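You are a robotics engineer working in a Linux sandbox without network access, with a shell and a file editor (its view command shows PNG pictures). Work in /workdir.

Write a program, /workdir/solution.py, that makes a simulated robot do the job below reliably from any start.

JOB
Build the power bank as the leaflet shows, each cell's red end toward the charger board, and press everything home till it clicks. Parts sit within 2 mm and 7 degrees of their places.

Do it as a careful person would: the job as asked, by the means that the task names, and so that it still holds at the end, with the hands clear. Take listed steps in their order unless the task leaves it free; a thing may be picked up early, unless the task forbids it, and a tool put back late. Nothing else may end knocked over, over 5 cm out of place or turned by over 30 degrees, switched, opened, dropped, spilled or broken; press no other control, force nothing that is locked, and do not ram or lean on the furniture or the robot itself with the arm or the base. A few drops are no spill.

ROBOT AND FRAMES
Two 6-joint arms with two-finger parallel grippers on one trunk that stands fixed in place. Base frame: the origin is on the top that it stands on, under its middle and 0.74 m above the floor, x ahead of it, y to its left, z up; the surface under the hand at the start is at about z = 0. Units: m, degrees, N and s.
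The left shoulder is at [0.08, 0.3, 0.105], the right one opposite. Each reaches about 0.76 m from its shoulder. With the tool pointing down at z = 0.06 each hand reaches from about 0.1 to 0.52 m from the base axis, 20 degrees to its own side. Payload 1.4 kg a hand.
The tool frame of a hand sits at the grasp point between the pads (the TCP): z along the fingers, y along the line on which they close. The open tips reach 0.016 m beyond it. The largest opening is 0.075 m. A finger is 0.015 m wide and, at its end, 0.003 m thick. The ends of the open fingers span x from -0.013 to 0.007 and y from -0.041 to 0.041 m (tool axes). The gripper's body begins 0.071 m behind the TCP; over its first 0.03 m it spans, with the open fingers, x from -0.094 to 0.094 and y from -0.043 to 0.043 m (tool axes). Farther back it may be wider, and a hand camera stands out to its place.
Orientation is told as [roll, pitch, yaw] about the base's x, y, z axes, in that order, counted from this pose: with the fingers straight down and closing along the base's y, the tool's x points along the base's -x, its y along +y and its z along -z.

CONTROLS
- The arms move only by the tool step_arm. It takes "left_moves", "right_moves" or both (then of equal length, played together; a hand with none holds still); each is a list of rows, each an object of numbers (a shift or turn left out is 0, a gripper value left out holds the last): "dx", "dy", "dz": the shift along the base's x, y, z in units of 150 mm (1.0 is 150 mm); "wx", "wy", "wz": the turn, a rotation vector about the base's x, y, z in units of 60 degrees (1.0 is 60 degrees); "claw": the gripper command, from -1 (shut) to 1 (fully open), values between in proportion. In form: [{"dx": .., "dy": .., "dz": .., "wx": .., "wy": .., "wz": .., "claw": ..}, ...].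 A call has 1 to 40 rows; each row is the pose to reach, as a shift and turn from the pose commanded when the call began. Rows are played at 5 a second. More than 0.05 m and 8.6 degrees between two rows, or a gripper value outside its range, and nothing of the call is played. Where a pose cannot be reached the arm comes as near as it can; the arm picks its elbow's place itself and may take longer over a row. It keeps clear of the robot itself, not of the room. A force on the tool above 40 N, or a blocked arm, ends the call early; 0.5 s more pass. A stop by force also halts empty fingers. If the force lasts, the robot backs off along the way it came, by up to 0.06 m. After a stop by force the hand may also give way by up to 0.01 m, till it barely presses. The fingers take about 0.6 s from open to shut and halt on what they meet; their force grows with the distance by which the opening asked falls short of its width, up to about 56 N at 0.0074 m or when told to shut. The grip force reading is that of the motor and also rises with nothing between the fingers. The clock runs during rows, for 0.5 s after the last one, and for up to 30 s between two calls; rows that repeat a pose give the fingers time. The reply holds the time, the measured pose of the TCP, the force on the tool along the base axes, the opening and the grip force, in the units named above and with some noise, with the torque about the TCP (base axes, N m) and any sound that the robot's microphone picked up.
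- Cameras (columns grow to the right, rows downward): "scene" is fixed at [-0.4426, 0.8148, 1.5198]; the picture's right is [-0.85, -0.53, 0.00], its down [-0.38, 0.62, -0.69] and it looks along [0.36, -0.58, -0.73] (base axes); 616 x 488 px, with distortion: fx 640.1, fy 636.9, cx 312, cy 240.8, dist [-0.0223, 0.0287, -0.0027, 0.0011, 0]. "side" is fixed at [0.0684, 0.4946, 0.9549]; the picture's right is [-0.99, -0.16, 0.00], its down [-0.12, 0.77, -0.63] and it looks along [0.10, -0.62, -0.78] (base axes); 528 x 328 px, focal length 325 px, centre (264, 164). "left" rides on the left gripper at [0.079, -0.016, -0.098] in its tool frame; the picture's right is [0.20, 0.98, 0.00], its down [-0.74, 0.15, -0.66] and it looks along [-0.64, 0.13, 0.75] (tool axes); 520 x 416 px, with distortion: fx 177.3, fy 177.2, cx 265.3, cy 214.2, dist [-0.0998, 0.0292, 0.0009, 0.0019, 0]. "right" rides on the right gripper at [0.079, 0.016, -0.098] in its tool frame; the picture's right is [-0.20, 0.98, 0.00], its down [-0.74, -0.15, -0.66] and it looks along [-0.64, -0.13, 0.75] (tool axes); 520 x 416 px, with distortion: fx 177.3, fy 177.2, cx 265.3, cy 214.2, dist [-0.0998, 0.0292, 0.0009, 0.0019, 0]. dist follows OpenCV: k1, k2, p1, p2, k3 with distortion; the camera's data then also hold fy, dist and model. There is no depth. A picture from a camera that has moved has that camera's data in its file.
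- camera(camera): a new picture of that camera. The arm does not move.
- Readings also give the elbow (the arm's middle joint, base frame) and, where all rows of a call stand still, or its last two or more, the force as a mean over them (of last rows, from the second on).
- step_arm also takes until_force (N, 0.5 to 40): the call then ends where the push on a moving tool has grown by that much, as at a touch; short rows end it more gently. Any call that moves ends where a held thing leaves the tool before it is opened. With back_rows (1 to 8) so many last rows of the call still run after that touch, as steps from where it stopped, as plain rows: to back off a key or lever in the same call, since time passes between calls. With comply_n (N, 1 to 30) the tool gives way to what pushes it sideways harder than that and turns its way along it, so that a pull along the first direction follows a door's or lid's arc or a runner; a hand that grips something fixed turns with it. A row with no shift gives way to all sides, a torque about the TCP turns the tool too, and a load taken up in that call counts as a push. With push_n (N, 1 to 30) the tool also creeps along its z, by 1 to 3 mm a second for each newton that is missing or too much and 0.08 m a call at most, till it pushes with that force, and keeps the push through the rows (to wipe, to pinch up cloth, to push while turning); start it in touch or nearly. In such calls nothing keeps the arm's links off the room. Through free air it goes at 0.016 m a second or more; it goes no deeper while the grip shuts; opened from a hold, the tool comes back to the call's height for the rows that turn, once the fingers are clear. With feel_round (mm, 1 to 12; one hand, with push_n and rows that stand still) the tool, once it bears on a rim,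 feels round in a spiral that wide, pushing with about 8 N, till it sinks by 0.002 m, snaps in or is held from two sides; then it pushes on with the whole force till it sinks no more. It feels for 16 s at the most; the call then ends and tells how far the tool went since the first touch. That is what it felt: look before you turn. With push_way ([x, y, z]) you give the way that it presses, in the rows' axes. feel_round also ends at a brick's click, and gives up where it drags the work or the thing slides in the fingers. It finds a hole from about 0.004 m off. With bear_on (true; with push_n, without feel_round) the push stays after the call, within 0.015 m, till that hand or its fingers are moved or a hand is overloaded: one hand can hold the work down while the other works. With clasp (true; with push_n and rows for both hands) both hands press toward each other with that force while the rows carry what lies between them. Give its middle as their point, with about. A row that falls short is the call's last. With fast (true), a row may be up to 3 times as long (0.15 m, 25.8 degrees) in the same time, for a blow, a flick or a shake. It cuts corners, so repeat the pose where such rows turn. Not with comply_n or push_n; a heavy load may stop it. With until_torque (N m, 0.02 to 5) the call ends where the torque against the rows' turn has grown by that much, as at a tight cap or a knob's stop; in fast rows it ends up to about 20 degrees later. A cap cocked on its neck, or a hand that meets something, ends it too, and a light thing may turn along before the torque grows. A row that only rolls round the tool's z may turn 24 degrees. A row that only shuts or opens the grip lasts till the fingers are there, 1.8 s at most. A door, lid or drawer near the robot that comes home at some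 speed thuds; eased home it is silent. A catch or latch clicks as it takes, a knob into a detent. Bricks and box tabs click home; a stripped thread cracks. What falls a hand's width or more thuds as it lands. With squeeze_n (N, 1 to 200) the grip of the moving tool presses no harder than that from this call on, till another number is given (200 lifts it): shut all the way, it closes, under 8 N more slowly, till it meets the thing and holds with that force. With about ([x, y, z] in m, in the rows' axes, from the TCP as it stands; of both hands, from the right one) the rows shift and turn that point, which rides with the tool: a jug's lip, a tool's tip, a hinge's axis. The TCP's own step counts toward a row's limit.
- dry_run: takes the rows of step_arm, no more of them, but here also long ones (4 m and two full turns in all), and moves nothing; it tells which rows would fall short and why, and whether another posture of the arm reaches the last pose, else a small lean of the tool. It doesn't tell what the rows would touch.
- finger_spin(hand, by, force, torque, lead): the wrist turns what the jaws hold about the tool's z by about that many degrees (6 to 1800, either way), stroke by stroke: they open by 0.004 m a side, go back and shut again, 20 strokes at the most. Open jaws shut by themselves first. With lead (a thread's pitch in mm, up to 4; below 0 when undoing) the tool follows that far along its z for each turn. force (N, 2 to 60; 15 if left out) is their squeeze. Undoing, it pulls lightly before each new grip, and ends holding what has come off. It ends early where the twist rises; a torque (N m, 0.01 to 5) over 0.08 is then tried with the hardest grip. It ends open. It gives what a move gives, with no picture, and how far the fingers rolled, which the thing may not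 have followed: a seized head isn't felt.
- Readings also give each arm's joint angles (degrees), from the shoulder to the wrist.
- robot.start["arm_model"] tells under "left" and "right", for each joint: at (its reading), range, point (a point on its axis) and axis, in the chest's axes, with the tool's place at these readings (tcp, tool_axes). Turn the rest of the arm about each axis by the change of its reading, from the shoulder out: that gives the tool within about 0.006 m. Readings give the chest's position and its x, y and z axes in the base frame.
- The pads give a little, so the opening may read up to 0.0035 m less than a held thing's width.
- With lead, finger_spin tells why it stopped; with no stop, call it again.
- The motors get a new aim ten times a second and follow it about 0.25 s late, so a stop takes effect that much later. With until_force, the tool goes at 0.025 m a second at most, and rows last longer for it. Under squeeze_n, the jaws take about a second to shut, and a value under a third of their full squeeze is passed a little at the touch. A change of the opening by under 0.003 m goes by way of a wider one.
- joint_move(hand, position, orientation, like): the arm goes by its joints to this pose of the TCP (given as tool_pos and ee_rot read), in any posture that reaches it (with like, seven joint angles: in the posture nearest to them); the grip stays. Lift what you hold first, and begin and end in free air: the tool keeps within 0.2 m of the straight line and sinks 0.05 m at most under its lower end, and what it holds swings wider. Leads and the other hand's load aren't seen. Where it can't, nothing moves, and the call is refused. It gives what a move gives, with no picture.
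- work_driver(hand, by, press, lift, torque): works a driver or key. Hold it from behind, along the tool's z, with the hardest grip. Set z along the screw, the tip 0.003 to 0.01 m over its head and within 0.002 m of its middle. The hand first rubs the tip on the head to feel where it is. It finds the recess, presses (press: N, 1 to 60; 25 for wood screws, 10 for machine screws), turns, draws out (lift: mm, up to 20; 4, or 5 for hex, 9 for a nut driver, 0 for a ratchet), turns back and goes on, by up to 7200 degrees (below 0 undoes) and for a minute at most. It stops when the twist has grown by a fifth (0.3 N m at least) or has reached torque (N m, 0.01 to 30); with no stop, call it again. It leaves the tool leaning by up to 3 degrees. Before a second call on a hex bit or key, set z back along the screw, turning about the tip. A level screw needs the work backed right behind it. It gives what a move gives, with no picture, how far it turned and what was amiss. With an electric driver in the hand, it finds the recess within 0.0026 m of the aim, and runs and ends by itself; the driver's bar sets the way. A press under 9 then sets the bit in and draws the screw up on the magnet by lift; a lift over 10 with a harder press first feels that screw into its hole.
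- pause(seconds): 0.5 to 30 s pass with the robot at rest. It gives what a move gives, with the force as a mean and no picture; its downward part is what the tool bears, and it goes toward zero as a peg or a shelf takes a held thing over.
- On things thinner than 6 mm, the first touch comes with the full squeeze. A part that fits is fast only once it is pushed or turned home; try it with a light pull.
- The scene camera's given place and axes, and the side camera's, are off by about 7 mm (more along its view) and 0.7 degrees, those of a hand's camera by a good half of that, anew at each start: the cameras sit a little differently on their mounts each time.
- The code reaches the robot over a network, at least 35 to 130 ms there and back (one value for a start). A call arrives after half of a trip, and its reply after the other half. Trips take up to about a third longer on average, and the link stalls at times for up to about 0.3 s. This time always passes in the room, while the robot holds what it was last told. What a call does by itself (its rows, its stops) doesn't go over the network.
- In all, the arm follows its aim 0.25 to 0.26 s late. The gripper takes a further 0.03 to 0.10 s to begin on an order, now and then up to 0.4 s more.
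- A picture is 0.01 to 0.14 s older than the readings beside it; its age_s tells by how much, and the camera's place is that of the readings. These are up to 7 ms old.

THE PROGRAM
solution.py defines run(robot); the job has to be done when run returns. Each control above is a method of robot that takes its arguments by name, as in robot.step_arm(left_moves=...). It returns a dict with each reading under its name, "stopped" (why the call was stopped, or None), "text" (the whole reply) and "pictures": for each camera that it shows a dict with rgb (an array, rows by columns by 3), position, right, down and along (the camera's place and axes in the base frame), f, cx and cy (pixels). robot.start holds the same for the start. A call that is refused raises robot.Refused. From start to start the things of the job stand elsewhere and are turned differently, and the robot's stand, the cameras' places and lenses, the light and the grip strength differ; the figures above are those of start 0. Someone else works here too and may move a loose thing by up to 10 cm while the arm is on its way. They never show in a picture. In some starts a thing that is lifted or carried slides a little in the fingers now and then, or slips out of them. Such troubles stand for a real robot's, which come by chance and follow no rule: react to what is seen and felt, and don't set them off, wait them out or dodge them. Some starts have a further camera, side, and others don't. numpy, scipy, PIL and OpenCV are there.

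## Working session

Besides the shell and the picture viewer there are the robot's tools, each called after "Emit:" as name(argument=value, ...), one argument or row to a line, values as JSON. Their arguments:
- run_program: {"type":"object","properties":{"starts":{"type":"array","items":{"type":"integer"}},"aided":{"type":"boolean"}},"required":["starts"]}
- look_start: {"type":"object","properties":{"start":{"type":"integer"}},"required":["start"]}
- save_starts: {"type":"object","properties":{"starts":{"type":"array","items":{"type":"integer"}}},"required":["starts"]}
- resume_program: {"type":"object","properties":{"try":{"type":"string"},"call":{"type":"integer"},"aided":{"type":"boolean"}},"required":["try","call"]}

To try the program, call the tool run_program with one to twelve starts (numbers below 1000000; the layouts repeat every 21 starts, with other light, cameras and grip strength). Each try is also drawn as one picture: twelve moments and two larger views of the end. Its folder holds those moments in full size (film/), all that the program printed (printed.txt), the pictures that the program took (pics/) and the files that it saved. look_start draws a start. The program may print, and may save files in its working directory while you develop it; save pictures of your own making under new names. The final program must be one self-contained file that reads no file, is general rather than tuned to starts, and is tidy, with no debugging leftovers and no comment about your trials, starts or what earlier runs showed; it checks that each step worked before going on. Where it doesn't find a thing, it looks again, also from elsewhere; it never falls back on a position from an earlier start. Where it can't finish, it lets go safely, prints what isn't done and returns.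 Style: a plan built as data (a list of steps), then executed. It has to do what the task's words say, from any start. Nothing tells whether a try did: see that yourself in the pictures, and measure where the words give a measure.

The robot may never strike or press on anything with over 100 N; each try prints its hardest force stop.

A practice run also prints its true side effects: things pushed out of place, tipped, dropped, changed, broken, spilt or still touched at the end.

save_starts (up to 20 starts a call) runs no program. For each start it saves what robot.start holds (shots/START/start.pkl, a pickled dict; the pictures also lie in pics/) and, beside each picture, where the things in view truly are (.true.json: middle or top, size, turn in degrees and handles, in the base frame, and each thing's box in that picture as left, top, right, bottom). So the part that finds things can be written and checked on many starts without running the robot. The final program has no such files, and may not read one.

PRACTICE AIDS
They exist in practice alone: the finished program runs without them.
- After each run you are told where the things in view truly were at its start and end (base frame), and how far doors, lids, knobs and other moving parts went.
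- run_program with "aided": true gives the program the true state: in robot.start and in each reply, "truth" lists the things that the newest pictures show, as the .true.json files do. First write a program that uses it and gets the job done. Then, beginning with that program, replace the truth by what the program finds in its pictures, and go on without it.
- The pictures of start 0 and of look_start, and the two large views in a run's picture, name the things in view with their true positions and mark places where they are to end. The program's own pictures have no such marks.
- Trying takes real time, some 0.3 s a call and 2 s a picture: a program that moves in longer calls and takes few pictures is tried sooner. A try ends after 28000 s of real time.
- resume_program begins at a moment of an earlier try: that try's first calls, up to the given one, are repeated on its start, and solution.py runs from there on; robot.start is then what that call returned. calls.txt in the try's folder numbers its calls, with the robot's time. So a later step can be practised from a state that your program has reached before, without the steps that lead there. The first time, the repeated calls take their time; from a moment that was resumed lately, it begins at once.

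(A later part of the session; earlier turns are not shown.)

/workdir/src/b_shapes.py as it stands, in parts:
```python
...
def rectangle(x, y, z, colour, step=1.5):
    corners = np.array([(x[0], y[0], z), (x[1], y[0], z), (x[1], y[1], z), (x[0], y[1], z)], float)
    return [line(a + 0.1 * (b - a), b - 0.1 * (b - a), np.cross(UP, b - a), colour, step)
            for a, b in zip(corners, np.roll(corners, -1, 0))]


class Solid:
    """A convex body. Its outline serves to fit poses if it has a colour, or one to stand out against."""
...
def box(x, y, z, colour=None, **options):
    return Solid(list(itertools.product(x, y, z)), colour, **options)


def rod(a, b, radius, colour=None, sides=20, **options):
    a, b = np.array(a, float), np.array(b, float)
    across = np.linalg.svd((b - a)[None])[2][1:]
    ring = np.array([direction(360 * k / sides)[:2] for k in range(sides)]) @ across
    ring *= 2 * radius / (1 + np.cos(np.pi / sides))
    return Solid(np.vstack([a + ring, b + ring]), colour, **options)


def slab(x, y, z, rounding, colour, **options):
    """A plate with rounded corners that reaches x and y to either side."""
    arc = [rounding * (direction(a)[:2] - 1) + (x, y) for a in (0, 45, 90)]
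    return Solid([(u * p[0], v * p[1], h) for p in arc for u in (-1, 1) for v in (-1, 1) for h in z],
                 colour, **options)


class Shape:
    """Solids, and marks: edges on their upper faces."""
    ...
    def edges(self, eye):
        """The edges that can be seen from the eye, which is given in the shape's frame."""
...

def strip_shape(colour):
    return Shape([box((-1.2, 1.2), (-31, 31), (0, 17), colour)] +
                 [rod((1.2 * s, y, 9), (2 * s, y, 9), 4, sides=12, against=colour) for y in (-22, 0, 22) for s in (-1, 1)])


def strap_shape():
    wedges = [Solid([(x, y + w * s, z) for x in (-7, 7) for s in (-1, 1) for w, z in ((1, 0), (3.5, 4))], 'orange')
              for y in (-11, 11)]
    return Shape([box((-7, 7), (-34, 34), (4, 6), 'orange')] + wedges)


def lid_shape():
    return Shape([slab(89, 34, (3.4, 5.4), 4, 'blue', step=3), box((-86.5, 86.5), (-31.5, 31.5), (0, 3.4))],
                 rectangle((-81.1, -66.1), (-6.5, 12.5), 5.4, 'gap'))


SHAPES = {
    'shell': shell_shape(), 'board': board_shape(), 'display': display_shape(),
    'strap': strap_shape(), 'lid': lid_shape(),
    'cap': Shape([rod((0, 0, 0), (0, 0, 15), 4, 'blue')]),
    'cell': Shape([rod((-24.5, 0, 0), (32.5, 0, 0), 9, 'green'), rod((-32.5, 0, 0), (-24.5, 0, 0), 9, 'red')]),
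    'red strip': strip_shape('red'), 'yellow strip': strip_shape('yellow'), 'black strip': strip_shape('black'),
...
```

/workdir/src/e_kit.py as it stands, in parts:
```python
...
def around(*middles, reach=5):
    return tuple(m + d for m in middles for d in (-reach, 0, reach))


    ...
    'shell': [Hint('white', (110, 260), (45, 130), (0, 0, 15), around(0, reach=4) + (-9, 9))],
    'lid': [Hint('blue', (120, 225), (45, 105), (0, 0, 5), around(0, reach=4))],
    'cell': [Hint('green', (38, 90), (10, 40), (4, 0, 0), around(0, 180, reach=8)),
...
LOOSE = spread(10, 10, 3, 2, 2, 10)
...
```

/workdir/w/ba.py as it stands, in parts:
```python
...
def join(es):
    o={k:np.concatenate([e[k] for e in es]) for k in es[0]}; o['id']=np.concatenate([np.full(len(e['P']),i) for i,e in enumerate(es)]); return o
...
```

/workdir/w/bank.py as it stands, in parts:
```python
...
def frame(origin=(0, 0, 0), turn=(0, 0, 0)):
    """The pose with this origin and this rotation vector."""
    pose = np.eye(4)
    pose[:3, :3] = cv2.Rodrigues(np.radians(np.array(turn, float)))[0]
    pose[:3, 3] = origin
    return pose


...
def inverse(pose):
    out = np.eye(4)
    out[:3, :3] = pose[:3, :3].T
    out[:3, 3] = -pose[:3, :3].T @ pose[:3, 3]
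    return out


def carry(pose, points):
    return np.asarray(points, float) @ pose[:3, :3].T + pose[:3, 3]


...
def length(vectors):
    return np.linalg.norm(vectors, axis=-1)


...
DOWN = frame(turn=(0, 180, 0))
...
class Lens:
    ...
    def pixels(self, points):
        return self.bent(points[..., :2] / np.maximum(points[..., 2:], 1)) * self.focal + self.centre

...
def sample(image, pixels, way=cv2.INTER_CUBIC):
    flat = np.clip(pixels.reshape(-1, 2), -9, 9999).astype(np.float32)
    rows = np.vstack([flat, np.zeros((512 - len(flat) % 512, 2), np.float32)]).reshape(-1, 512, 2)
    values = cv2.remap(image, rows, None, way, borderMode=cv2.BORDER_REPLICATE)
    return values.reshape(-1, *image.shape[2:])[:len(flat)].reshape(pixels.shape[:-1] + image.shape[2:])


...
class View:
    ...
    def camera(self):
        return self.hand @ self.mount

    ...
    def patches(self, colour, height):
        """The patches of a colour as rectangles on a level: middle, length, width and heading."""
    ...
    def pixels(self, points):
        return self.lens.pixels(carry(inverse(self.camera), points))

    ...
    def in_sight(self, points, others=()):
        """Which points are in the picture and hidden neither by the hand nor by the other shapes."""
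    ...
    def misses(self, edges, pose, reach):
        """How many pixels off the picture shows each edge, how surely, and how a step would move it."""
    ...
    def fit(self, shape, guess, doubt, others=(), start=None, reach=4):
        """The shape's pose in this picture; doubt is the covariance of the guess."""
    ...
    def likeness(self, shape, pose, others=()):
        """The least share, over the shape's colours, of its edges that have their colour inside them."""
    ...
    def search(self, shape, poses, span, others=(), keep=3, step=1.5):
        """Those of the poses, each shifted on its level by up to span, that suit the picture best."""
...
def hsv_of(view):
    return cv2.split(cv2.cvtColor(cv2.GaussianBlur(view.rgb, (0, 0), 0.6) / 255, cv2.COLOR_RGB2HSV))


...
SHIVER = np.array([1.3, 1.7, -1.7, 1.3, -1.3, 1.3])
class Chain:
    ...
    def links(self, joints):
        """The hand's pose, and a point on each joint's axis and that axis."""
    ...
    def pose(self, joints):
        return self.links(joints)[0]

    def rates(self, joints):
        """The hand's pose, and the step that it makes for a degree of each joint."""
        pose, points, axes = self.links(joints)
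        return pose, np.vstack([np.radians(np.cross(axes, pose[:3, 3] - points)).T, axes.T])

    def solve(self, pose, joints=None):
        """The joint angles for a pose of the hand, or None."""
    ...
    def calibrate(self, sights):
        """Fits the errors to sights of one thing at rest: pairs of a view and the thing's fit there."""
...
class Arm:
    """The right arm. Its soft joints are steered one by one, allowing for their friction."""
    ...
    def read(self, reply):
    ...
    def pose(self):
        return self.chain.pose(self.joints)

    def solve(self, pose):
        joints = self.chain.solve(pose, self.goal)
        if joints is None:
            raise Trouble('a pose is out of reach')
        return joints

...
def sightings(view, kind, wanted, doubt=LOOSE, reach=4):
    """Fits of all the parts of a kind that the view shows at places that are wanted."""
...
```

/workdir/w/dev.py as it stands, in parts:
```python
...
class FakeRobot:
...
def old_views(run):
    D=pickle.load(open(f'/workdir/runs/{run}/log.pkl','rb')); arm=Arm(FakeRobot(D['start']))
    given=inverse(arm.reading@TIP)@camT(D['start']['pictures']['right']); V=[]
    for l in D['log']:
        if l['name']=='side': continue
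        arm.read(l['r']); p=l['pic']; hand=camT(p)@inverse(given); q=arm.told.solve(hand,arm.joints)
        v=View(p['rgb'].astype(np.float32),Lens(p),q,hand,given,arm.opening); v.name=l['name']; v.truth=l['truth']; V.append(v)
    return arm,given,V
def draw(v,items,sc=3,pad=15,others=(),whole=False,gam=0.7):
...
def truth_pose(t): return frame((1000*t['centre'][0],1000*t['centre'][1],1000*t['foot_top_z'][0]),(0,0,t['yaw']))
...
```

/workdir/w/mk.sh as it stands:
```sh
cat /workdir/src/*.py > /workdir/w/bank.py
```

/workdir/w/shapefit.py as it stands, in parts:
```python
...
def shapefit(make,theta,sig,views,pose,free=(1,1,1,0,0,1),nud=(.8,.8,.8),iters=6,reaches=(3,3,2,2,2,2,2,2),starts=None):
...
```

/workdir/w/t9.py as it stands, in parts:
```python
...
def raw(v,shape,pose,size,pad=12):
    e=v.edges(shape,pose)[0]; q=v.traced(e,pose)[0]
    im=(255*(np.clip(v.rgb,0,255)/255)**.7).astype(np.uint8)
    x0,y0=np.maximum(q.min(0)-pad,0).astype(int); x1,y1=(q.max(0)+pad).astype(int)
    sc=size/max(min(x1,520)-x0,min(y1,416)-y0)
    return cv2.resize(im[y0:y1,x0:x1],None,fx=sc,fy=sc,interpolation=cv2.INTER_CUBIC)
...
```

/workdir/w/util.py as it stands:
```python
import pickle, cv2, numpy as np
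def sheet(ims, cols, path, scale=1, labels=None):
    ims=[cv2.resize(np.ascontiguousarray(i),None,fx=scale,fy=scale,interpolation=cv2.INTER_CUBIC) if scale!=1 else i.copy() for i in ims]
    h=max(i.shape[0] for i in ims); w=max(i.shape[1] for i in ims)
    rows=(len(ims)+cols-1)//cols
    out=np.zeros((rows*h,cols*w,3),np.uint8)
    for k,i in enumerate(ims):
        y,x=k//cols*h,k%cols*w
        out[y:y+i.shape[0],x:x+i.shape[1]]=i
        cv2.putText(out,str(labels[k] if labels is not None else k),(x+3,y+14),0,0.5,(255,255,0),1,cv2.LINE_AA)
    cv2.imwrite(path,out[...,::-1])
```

View /workdir/w/a.png

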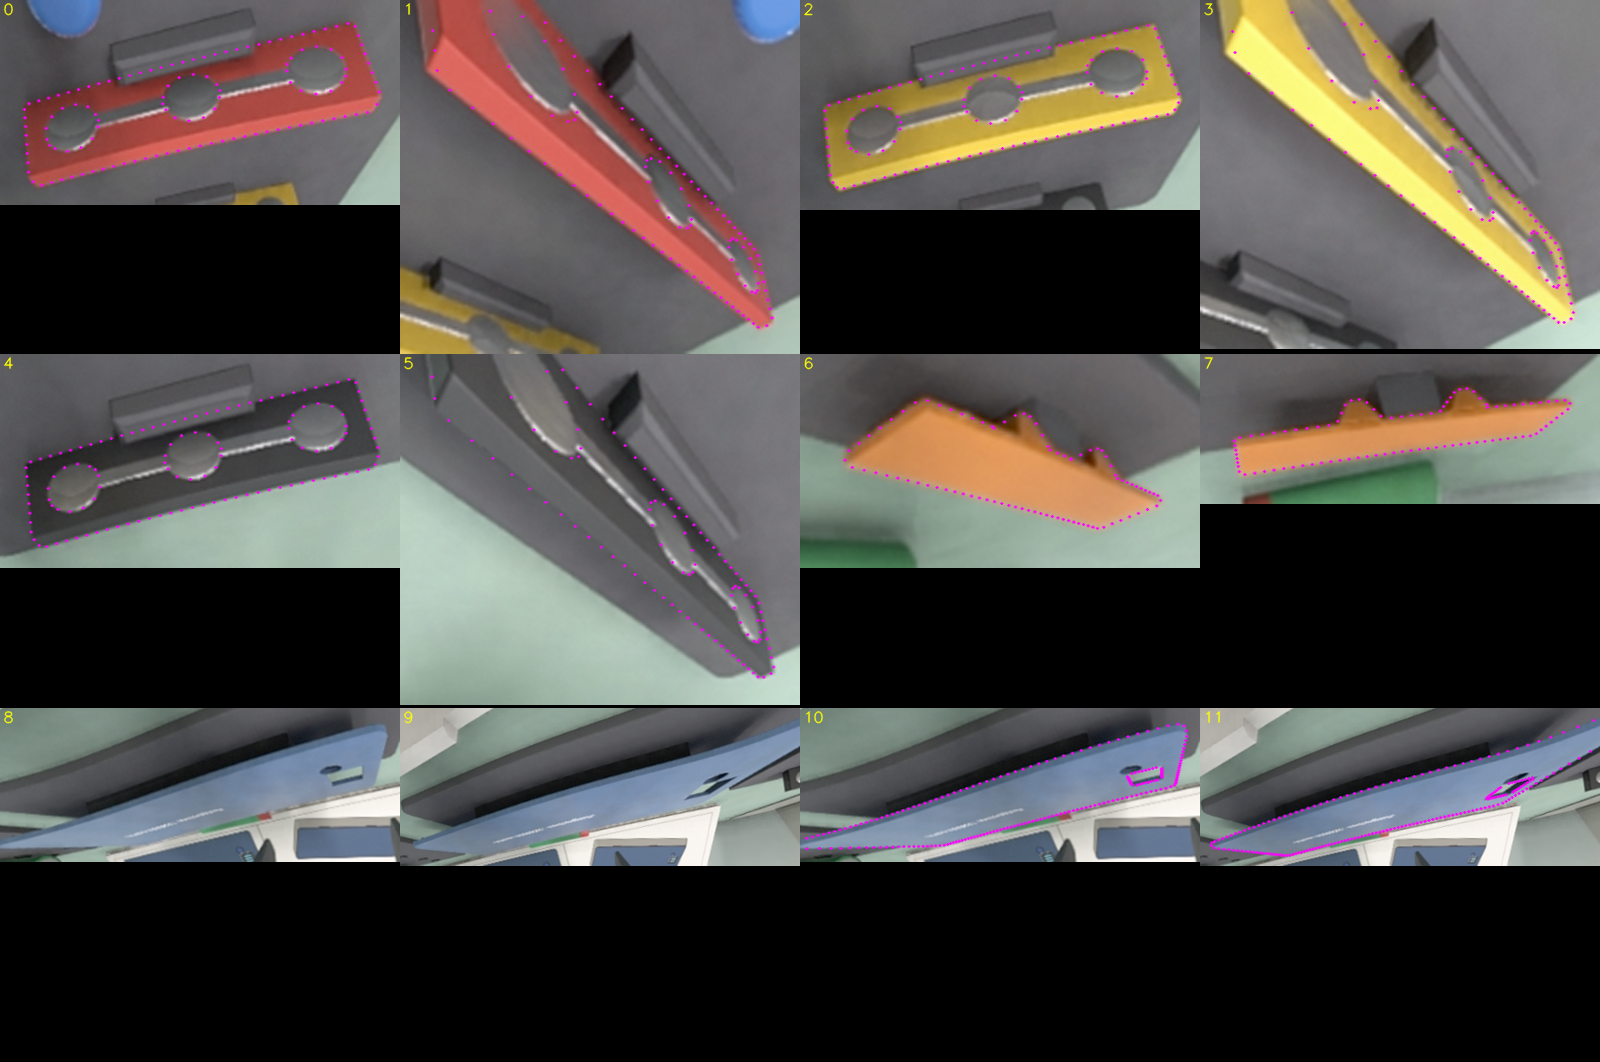

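```bash
cd /workdir && python - <<'EOF'
p='src/b_shapes.py'; s=open(p).read()
a=s.index('def strip_shape'); b=s.index('def lid_shape')
s=s[:a]+'''def strip_shape(colour):
    discs = [rod((1.5 * s, y, 8.6), (1.9 * s, y, 8.6), 5, sides=12, against=colour)
             for y in (-22.1, 0, 22.1) for s in (-1, 1)]
    return Shape([box((-1.5, 1.5), (-31, 31), (0, 16.5), colour)] + discs)


def strap_shape():
    wedges = [Solid([(x, y + w * s, z) for x in (-7, 7) for s in (-1, 1) for w, z in ((1.5, 0), (4.7, 4.4))], 'orange')
              for y in (-11, 11)]
    return Shape([box((-7, 7), (-34, 34), (4.4, 6), 'orange')] + wedges)


'''+s[b:]
open(p,'w').write(s)
EOF
sh w/mk.sh; cat > w/t11.py <<'EOF'
from dev import *
out=pickle.load(open('/tmp/t3.pkl','rb')); R={}
for run in out:
    V=out[run][1]; ch=old_views(run)[0].chain
    vs=[v for v in V[6:37] if getattr(v,'shell',0) and v.shell.support>.85 and v.shell.tell>15]; ch.calibrate([(v,v.shell) for v in vs])
    for v in V: v.hand=ch.pose(v.joints)
    R[run]=V
pickle.dump(R,open('/tmp/vall.pkl','wb'))
EOF
python w/t11.py; cat > w/t10.py <<'EOF'
from shapefit import *
from t9 import raw
R=pickle.load(open('/tmp/vall.pkl','rb')); a=[];b=[]
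for run,V in R.items():
    L=[]
    for k,v in enumerate(V):
        if v.name=='finger': continue
        fs=sightings(v,'lid',lambda p:p[0]<535 and -750<p[1]<30)
        if fs and fs[0].seen>.8: L.append((k,fs[0]))
    print(run,[(k,round(f.support,2)) for k,f in L])
    if L:
        k,f=min(L,key=lambda kf:length(V[kf[0]].camera[:2,3]-kf[1].pose[:2,3]))
        a.append(raw(V[k],SHAPES['lid'],f.pose,500)); b.append(draw(V[k],[(SHAPES['lid'],f.pose)],-500,12))
sheet(a[:3]+b[:3]+a[3:6]+b[3:6],3,'/workdir/w/a.png')
EOF
python w/t10.py
```

```text
006_start12 [(8, np.float64(0.81)), (13, np.float64(0.81)), (20, np.float64(0.82)), (21, np.float64(0.8)), (22, np.float64(0.79)), (25, np.float64(0.82)), (26, np.float64(0.81)), (27, np.float64(0.81)), (34, np.float64(0.81)), (36, np.float64(0.81)), (37, np.float64(0.81)), (40, np.float64(0.81)), (41, np.float64(0.79)), (42, np.float64(0.8)), (43, np.float64(0.8)), (44, np.float64(0.8)), (45, np.float64(0.81)), (46, np.float64(0.78)), (52, np.float64(0.8)), (54, np.float64(0.8)), (59, np.float64(0.8)), (61, np.float64(0.8)), (65, np.float64(0.83)), (67, np.float64(0.81)), (77, np.float64(0.8)), (78, np.float64(0.8)), (81, np.float64(0.88))]
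006_start13 [(7, np.float64(0.78)), (8, np.float64(0.78)), (9, np.float64(0.81)), (10, np.float64(0.81)), (11, np.float64(0.8)), (13, np.float64(0.81)), (19, np.float64(0.78)), (20, np.float64(0.79)), (21, np.float64(0.81)), (25, np.float64(0.82)), (27, np.float64(0.81)), (28, np.float64(0.81)), (34, np.float64(0.8)), (35, np.float64(0.8)), (36, np.float64(0.81))]
006_start5 [(8, np.float64(0.81)), (13, np.float64(0.81)), (20, np.float64(0.79)), (22, np.float64(0.79)), (25, np.float64(0.8)), (27, np.float64(0.76)), (34, np.float64(0.8)), (36, np.float64(0.8))]
007_start1 [(11, np.float64(0.82))]
007_start7 []
007_start9 [(9, np.float64(0.82)), (11, np.float64(0.82)), (15, np.float64(0.78))]
007_start11 [(14, np.float64(0.82))]
```

View /workdir/w/a.png

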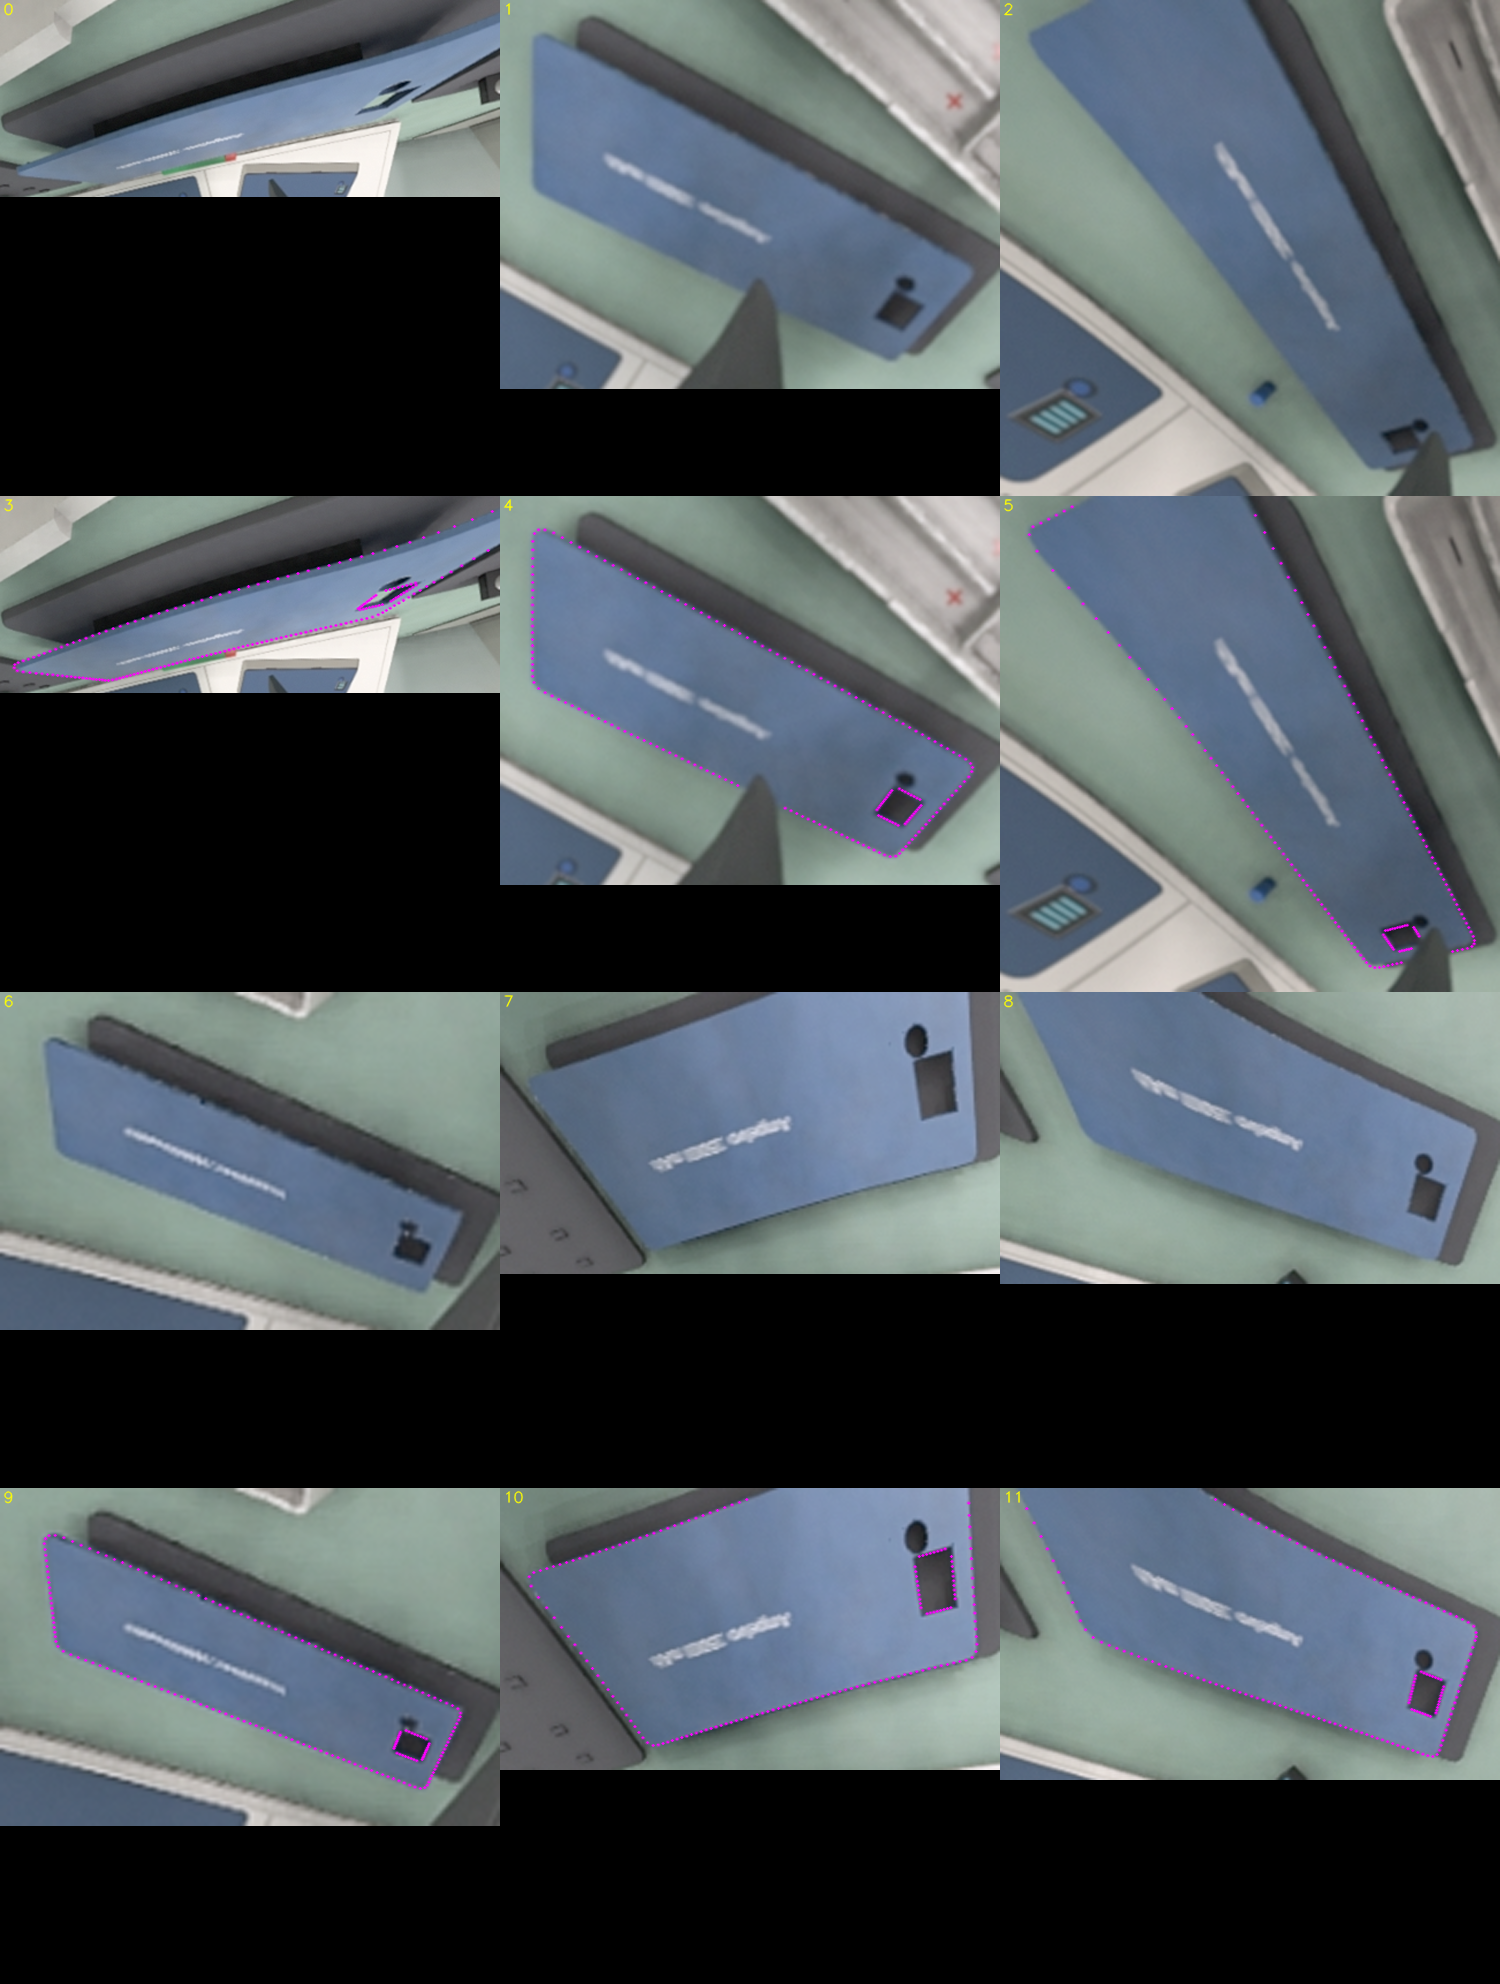

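```bash
cd /workdir && cat > w/t10.py <<'EOF'
from shapefit import *
from t9 import raw
R=pickle.load(open('/tmp/vall.pkl','rb')); a=[];b=[]
V=R['006_start12']
vs=[];ps=[]
for k in (8,13,20,21,25,27,34,36,41,44,77,78,81):
    v=V[k]; f=sightings(v,'lid',lambda p:p[0]<535 and -750<p[1]<30)[0]; vs.append(v); ps.append(f.pose)
    if k in (8,25):
        e,_=v.edges(SHAPES['lid'],f.pose); m,s,_=v.misses(e,f.pose,2); bad=(np.abs(m)>.8)|(s<.3)
        print(np.c_[e.points,m,s][bad][::3])
def lid(l,w,z0,r,x0,x1,y0,y1): return Shape([slab(l,w,(z0,5.4),r,'blue',step=3)],rectangle((x0,x1),(y0,y1),5.4,'gap'))
S,Ps=shapefit(lid,dict(l=89,w=34,z0=3.4,r=4,x0=-81.1,x1=-66.1,y0=-6.5,y1=12.5),dict(l=.3,w=.3),vs,ps[0],iters=8,nud=(1.5,1.5,1.5))
EOF
python w/t10.py
```

```text
[[-69.85  12.5    5.4    1.57   1.  ]
 [-75.85  12.5    5.4    1.04   1.  ]
 [-81.1    6.8    5.4   -0.89   1.  ]
 [-81.1    2.24   5.4   -0.85   1.  ]
 [-81.1   -2.32   5.4   -0.98   1.  ]]
[]
l=89.03(0.23)  w=34.10(0.11)  z0=3.01(0.09)  r=4.32(0.18)  x0=-81.57(0.22)  x1=-65.68(0.20)  y0=-6.81(0.12)  y1=12.13(0.14) | bias 0.11 med 0.15 in 0.97 pose [ 404.08 -272.81   17.15] nud [2.58 2.11 0.64]
```

```bash
cd /workdir && python - <<'EOF'
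p='src/b_shapes.py'; s=open(p).read()
s=s.replace('''    return Shape([slab(89, 34, (3.4, 5.4), 4, 'blue', step=3), box((-86.5, 86.5), (-31.5, 31.5), (0, 3.4))],
                 rectangle((-81.1, -66.1), (-6.5, 12.5), 5.4, 'gap'))''','''    return Shape([slab(89, 34, (3, 5.4), 4.3, 'blue', step=3), box((-86.5, 86.5), (-31.5, 31.5), (1, 3))],
                 rectangle((-81.5, -65.7), (-6.8, 12.4), 5.4, 'gap'))''')
open(p,'w').write(s)
p='src/e_kit.py'; s=open(p).read()
s=s.replace("(0, 0, 5), around(0, reach=4))],","(0, 0, 5), around(0, 180, reach=4))],")
open(p,'w').write(s)
EOF
sh w/mk.sh; cat > w/t10.py <<'EOF'
from shapefit import *
from t9 import raw
R=pickle.load(open('/tmp/vall.pkl','rb')); a=[];b=[]
S=SHAPES['board']
for run,V in R.items():
    best=[]
    for k,v in enumerate(V):
        ts=[t for t in v.truth if 'charger' in t['name']]; sh=[t for t in v.truth if 'shell' in t['name']]
        if not ts or v.name=='finger': continue
        P=truth_pose(ts[0]); e,seen=v.edges(S,P)
        if seen>.9: best.append((length(v.camera[:3,3]-P[:3,3]),k,P))
    if not best: continue
    d,k,P=min(best,key=lambda b:b[0]); v=V[k]
    Q=v.search(S,[P@frame(turn=(0,0,t)) for t in (-6,-3,0,3,6)],30)[0]; f=v.fit(S,Q,LOOSE)
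    pt=[(np.round(m[:2]-f.pose[:2,3]),round(l),round(w)) for m,l,w,_ in v.patches('silver',21) if length(m[:2]-f.pose[:2,3])<50]
    print(run,k,round(d),f.pose[:3,3],round(f.support,2),round(v.likeness(S,f.pose),2),pt,len(sightings(v,'board',lambda p:True)))
    a.append(raw(v,S,f.pose,300)); b.append(draw(v,[(S,f.pose)],-300,12))
    h,s,val=hsv_of(v); px=v.pixels(carry(f.pose,[(-4.5,21,8),(-4.5,-21,8),(7,24,1.6)])); print('    ',sample(h,px),sample(s,px),sample(val,px))
sheet(a[:4]+b[:4]+a[4:]+[a[0]*0]*(8-len(a))+b[4:],4,'/workdir/w/a.png')
EOF
python w/t10.py
```

```text
006_start12 51 169 [275.75 -41.08  13.82] 0.76 0.44 [(array([21.,  4.]), 13, 12), (array([-26.,   5.]), 24, 15)] 0
     [151.41  85.42 135.07] [0.02 0.01 0.34] [0.61 0.7  0.4 ]
006_start13 10 290 [214.38 -75.87  12.59] 0.64 0.27 [(array([21.,  3.]), 13, 13), (array([-21.,   5.]), 15, 13)] 0
     [211.38 305.09 129.42] [0.02 0.01 0.23] [0.62 0.74 0.34]
006_start5 28 222 [280.59 -94.39  13.9 ] 0.69 0.44 [(array([20., 10.]), 14, 13), (array([-22.,   2.]), 15, 14)] 0
     [ 79.46  27.94 127.72] [0.02 0.03 0.32] [0.48 0.56 0.3 ]
007_start1 11 272 [ 263.5  -103.03   15.95] 0.9 0.25 [(array([22.,  7.]), 15, 14), (array([-20.,   7.]), 14, 14)] 0
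     [175.14 205.66 133.74] [0.03 0.02 0.29] [0.63 0.64 0.3 ]
007_start7 13 248 [298.08  -4.27  16.75] 0.89 0.18 [(array([22.,  9.]), 14, 14), (array([-20.,   3.]), 14, 13)] 0
     [187.46 250.33 134.48] [0.02 0.02 0.28] [0.59 0.57 0.29]
007_start9 11 276 [ 251.46 -103.12   16.21] 0.82 0.25 [(array([22.,  7.]), 15, 15), (array([-20.,   7.]), 14, 13)] 0
     [168.79 205.45 128.55] [0.03 0.01 0.28] [0.64 0.66 0.29]
007_start11 13 245 [206.76   1.28  14.88] 0.66 0.0 [(array([21.,  6.]), 15, 14), (array([-21.,   6.]), 15, 14)] 0
     [335.34 290.43 135.36] [0.02 0.05 0.26] [0.73 0.91 0.35]
```

View /workdir/w/a.png

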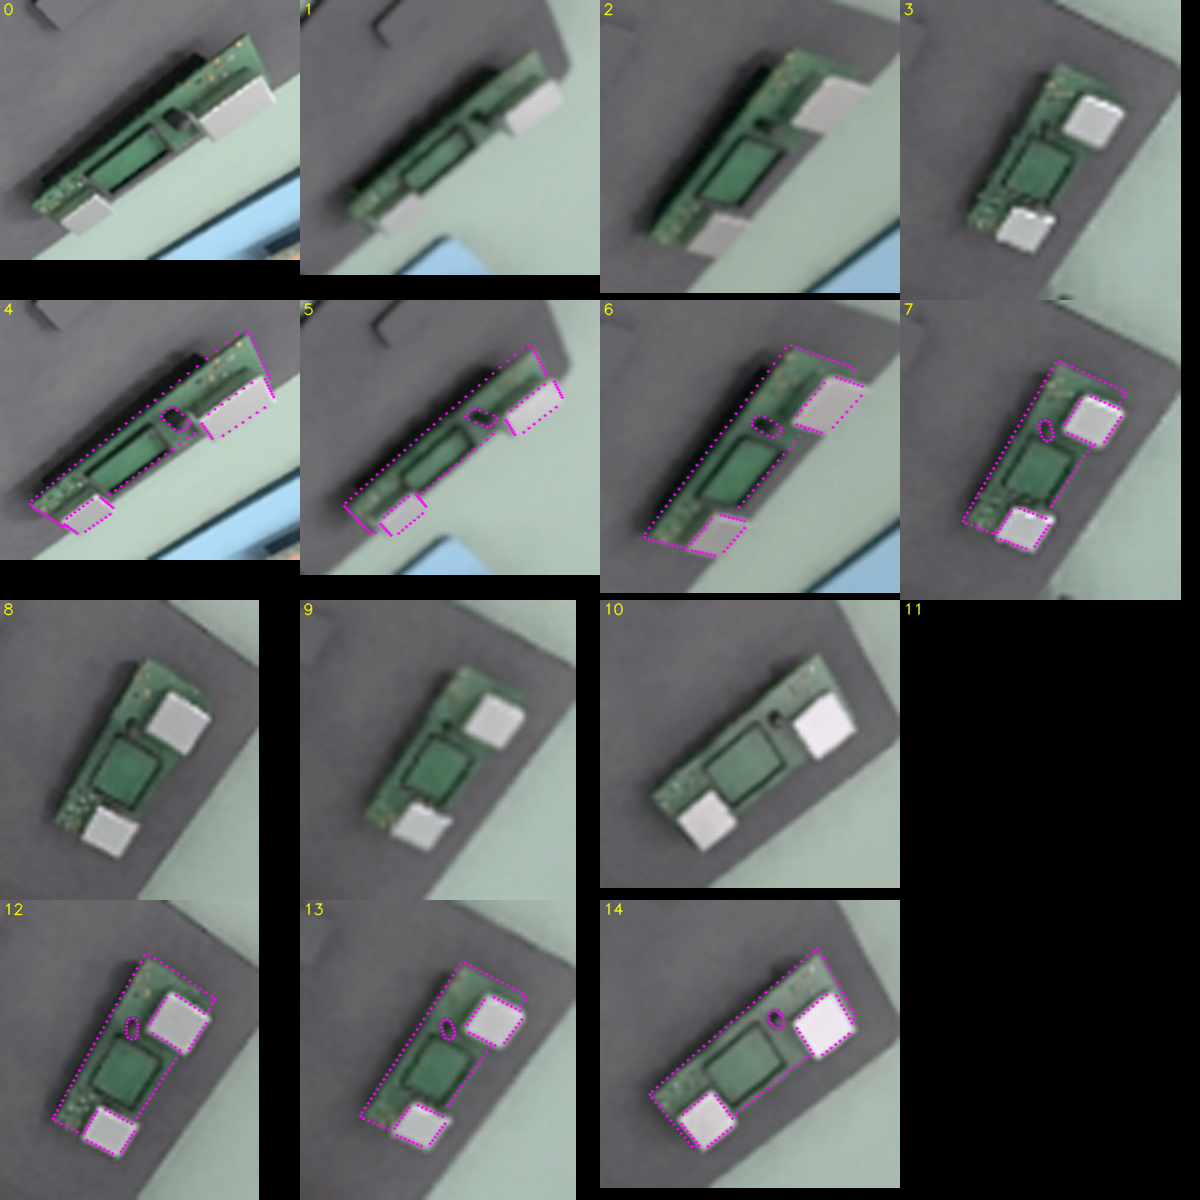

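```bash
cd /workdir
cat > w/t10.py <<'EOF'
from dev import *
s=pickle.load(open('shots/0/start.pkl','rb')); arm=Arm(FakeRobot(s)); P,pts,ax=arm.chain.links(arm.joints)
print(arm.joints); print(P[:3,3]); print(np.c_[pts,ax,carry(inverse(P),pts)])
for r in (150,280,450):
    q=arm.chain.solve(frame((60+r,-300,30))@DOWN); print(r,q,arm.chain.rates(q)[1]@SHIVER)
R=pickle.load(open('/tmp/vall.pkl','rb')); V=R['006_start12']; ims=[]
L=[]
for k in range(20,59):
    v=V[k]
    if getattr(v,'shell',0) and v.shell.support>.8:
        P=v.hand@inverse(old:=v.hand)
print([k for k in range(20,59)][:3])
sh=frame((289.29,-244.02,0),(0,0,np.degrees(np.arctan2(-.99,.16))))
c=carry(sh,(-70,0,10))
ks=sorted([k for k in range(14,59) if V[k].in_sight(carry(sh,[(-87,32,20),(-87,-32,20),(-50,32,10),(-50,-32,10)])).all()],key=lambda k:length(V[k].camera[:3,3]-c))[:3]
c2=carry(sh,(70,0,10))
k2=sorted([k for k in range(14,59) if V[k].in_sight(carry(sh,[(87,32,20),(87,-32,20),(50,32,10),(50,-32,10)])).all()],key=lambda k:length(V[k].camera[:3,3]-c2))[:3]
for k,x in [(k,(-92,-45)) for k in ks]+[(k,(45,92)) for k in k2]:
    v=V[k]; q=v.pixels(carry(sh,list(itertools.product(x,(-36,36),(0,24))))); x0,y0=np.maximum(q.min(0),0).astype(int); x1,y1=q.max(0).astype(int)
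    im=np.clip((v.rgb[y0:y1,x0:x1]-60)*1.5,0,255).astype(np.uint8); sc=520/max(im.shape[:2]); ims.append(cv2.resize(im,None,fx=sc,fy=sc,interpolation=cv2.INTER_CUBIC))
sheet(ims,3,'w/a.png',labels=ks+k2)
EOF
python w/t10.py
```

```text
[ 0.38 25.18 73.64 81.58 89.59  0.49]
[ 397.89 -296.09  109.6 ]
[[  60.   -300.     64.      0.      0.      1.    337.55   -4.84   47.93]
 [  80.   -299.81  104.9    -0.01    1.      0.    317.84   -4.32    6.89]
 [ 192.38 -299.05  343.86   -0.01    1.      0.    207.13   -1.69 -232.83]
 [ 443.67 -297.43  365.52   -0.01    1.      0.    -44.      0.53 -256.24]
 [ 482.61 -297.14  291.24   -1.     -0.01    0.01  -83.46    0.36 -182.23]
 [ 442.83 -297.22  256.22   -0.01    0.01   -1.    -43.92   -0.03 -146.94]]
150 [ -0.   -14.73 135.56  59.18  90.     0.  ] [1.76 8.53 2.99 1.3  1.3  0.  ]
280 [ -0.    13.84 107.22  58.94  90.     0.01] [ 1.79 11.48 -0.88  1.3   1.3   0.  ]
450 [-0.   58.71 34.94 86.35 90.    0.01] [-1.75 15.34 -5.7   1.3   1.3   0.  ]
[20, 21, 22]
```

View /workdir/w/a.png

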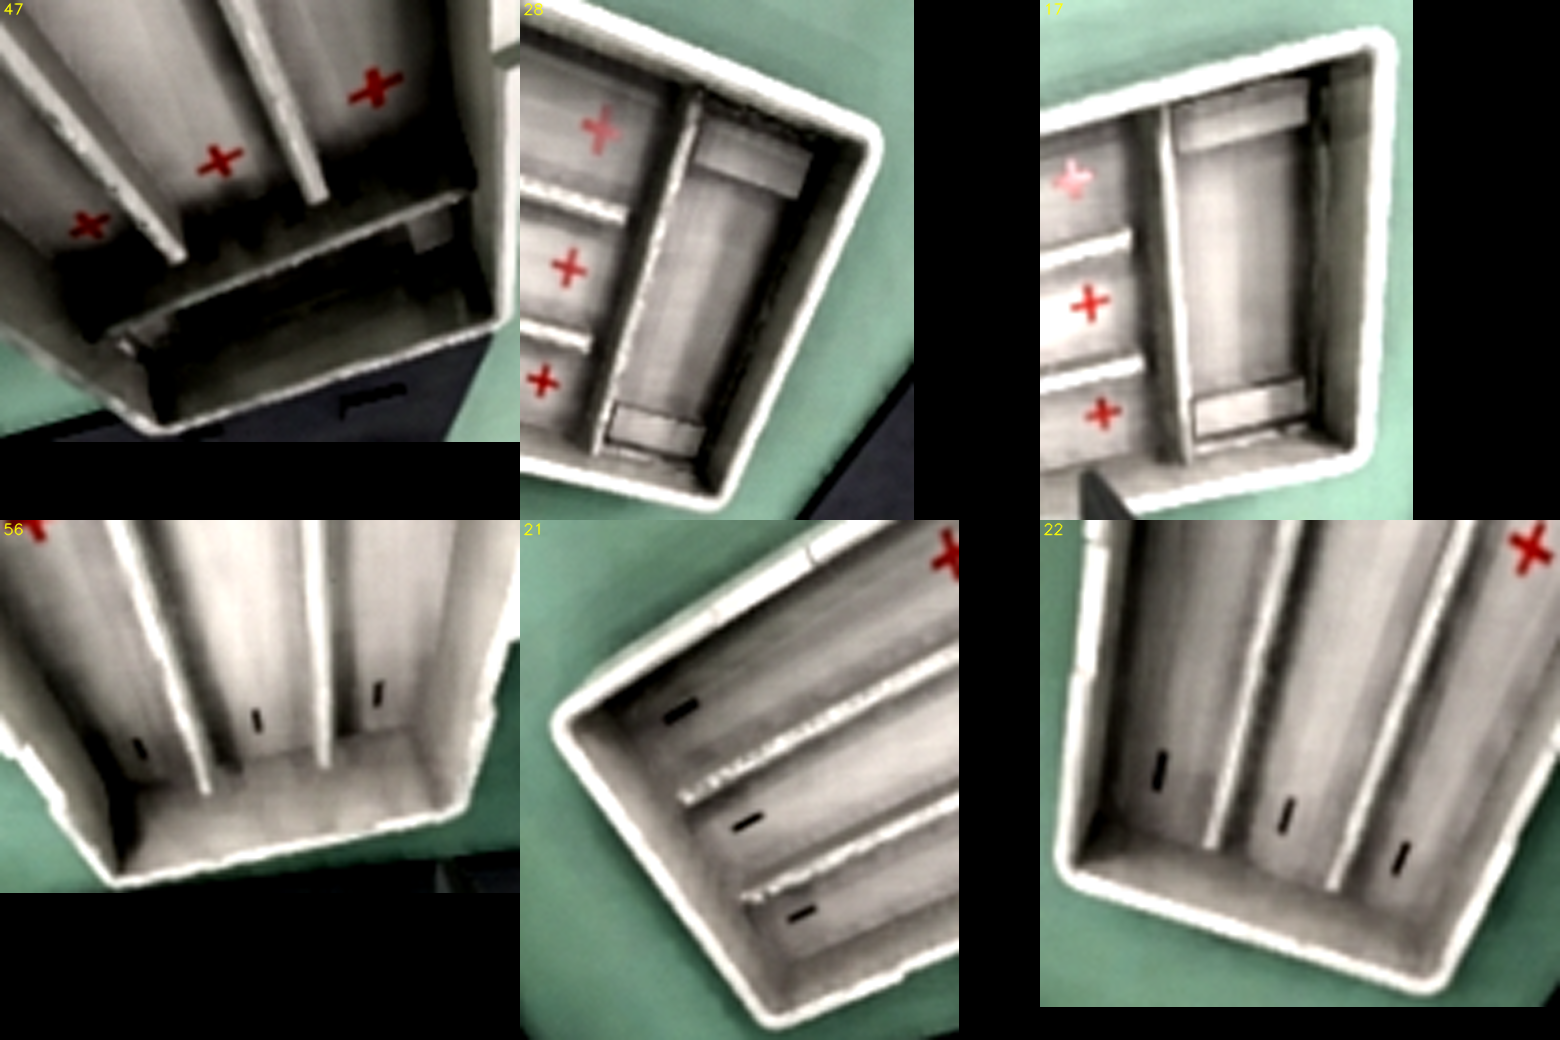

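```bash
cd /workdir && cat > w/lay.py <<'EOF'
from dev import *
import json,glob
def layout(n):
    T={}
    for m in (n,n+21):
      for f in glob.glob(f'/workdir/shots/{m}/pics/*.true.json'):
        for t in json.load(open(f))['things']: T[(t['name'],round(t['centre'][0],2),round(t['centre'][1],2))]=t
      if T: break
    return list(T.values())
if __name__=='__main__':
  for n in range(21):
    s=pickle.load(open(f'shots/{n}/start.pkl','rb')); T=layout(n)
    def f(key): return ' '.join('(%d,%d,%d%s)'%(1000*t['centre'][0],1000*t['centre'][1],t['yaw'],'' if key in('shell','lid','charger') else ' z%d'%(1000*t['foot_top_z'][0])) for t in T if key in t['name'])
    far=max([t for t in T if 'green cell' in t['name']],key=lambda t:np.hypot(t['centre'][0]-.06,t['centre'][1]+.3))
    print(n,len(T),'L',np.round(s['left_tool_pos'],2),'sh',f('shell'),'lid',f('bank lid'),'bd',f('charger'),'blk',f('black contact'),'cap',f('button cap'),'dis',f('display'),'str',f('strap'),'far',np.round(far['centre'][:2],2))
EOF
python w/lay.py
```

```text
0 16 L [0.4  0.3  0.12] sh (74,-510,-72) lid (394,-313,-89 z16) bd (262,-105,-90) blk (440,-130,0 z5) cap (545,-113,-172 z0) dis (151,-166,-163 z0) str (200,-623,-89 z10) (300,-621,-89 z10) far [ 0.5  -0.62]
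1 16 L [0.4  0.3  0.12] sh (216,-326,-2) lid (405,-315,-98 z16) bd (262,-105,-90) blk (440,-130,0 z5) cap (125,-176,156 z0) dis (323,-60,-97 z0) str (313,-614,-92 z10) (413,-618,-92 z10) far [ 0.49 -0.56]
2 16 L [0.4  0.3  0.12] sh (247,-271,-89) lid (361,-284,-91 z16) bd (166,-21,-89) blk (345,-43,1 z5) cap (82,-74,166 z0) dis (415,-142,178 z0) str (286,-564,-87 z10) far [ 0.5  -0.56]
3 16 L [0.4  0.3  0.12] sh (277,-269,-93) lid (413,-320,-83 z16) bd (287,-58,-93) blk (464,-92,-3 z5) cap  dis (171,-196,-69 z0) str (257,-611,-93 z10) (357,-616,-93 z10) far [ 0.44 -0.62]
4 16 L [0.39 0.3  0.12] sh (280,-320,-90) lid (373,-343,-91 z16) bd (236,-86,-93) blk (412,-120,-3 z5) cap (370,-459,-122 z5) dis (145,-237,-154 z0) str (271,-620,-93 z10) (371,-626,-93 z10) far [ 0.46 -0.63]
5 16 L [0.4  0.3  0.13] sh (293,-294,-91) lid (407,-325,-98 z16) bd (296,-96,-79) blk (475,-86,11 z5) cap  dis (138,-313,-127 z0) str (170,-617,-101 z10) (268,-635,-101 z10) far [ 0.48 -0.6 ]
6 16 L [0.4  0.3  0.12] sh (241,-180,-157) lid (405,-207,-92 z16) bd (262,-5,-90) blk (440,-30,0 z5) cap (168,20,-20 z0) dis (185,-275,-110 z0) str (182,-525,-99 z10) (281,-540,-99 z10) far [ 0.5  -0.47]
7 16 L [0.4  0.3  0.12] sh (248,-208,88) lid (397,-222,-91 z16) bd (296,-7,-82) blk (476,-7,8 z5) cap (417,-348,-4 z-1) dis (87,-160,-175 z0) str (313,-562,-81 z10) (412,-547,-81 z10) far [ 0.5  -0.42]
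8 16 L [0.4  0.3  0.12] sh (212,-358,-9) lid (430,-316,-90 z16) bd (211,-54,-92) blk (387,-87,-2 z5) cap (340,-271,68 z0) dis (217,-216,-99 z0) str (216,-626,-102 z10) (313,-647,-102 z10) far [ 0.51 -0.55]
9 16 L [0.4  0.3  0.12] sh (242,-303,-4) lid (413,-348,-89 z16) bd (262,-105,-90) blk (440,-130,0 z5) cap (350,-56,86 z0) dis (125,-333,-65 z0) str (309,-612,-87 z10) (408,-606,-87 z10) far [ 0.41 -0.69]
10 16 L [0.4  0.3  0.12] sh (272,-325,-98) lid (402,-313,-90 z16) bd (262,-105,-90) blk (440,-130,0 z5) cap (411,-50,-76 z0) dis (133,-277,-156 z0) str (269,-676,-67 z10) (361,-636,-67 z10) far [ 0.47 -0.64]
11 16 L [0.4  0.3  0.11] sh (239,-223,-63) lid (405,-230,-90 z16) bd (232,-3,-89) blk (411,-25,1 z5) cap  dis (493,-225,-41 z0) str (251,-522,-85 z10) (350,-513,-85 z10) far [ 0.44 -0.54]
12 16 L [0.4  0.3  0.12] sh (286,-251,-81) lid (401,-282,-86 z16) bd (276,-46,-93) blk (452,-80,-3 z5) cap (337,-88,157 z5) dis (380,-150,-166 z0) str (199,-576,-89 z10) (299,-574,-89 z10) far [ 0.44 -0.5 ]
13 16 L [0.4  0.3  0.12] sh (283,-328,-91) lid (393,-314,-80 z16) bd (210,-76,-93) blk (387,-110,-3 z5) cap (269,-64,83 z5) dis (467,-174,-168 z0) str (254,-604,-89 z10) (354,-602,-89 z10) far [ 0.48 -0.65]
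14 16 L [0.4  0.3  0.12] sh (282,-311,-86) lid (388,-321,-97 z16) bd (281,-100,-86) blk (460,-112,4 z5) cap (276,-464,-12 z5) dis (150,-347,166 z0) str (199,-667,-76 z10) (296,-642,-76 z10) far [ 0.49 -0.59]
15 16 L [0.4  0.3  0.12] sh (290,-206,-89) lid (415,-217,-112 z16) bd (251,-7,-87) blk (431,-22,3 z5) cap (473,-53,88 z0) dis (194,-151,-171 z0) str (271,-546,-110 z10) (366,-579,-110 z10) far [ 0.49 -0.52]
16 16 L [0.4  0.3  0.12] sh (240,-282,0) lid (404,-316,-90 z16) bd (242,-70,-103) blk (410,-134,-13 z5) cap (270,-373,-59 z0) dis (169,-466,-97 z0) str (246,-679,-75 z10) (342,-653,-75 z10) far [ 0.52 -0.64]
17 16 L [0.4  0.3  0.12] sh (266,-328,-82) lid (392,-332,-98 z16) bd (253,-112,-94) blk (429,-150,-4 z5) cap (428,-31,-155 z0) dis (301,-41,9 z0) str (307,-644,-92 z10) (407,-647,-92 z10) far [ 0.49 -0.59]
18 16 L [0.4  0.3  0.12] sh (281,-307,-105) lid (408,-311,-100 z16) bd (266,-71,-91) blk (444,-100,-1 z5) cap (496,-161,101 z0) dis (155,-140,-140 z0) str (264,-639,-112 z10) (357,-676,-112 z10) far [ 0.45 -0.56]
19 16 L [0.4  0.3  0.13] sh (222,-244,-88) lid (345,-267,-96 z16) bd (210,-20,-96) blk (384,-63,-6 z5) cap (126,-204,29 z0) dis (165,-368,-84 z0) str (315,-566,-90 z10) far [ 0.42 -0.62]
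20 16 L [0.4  0.3  0.12] sh (211,-249,106) lid (400,-226,-92 z16) bd (207,-7,-89) blk (385,-29,1 z5) cap (366,-342,69 z0) dis (472,-52,118 z0) str (237,-519,-92 z10) (337,-522,-92 z10) far [ 0.5 -0.5]
```

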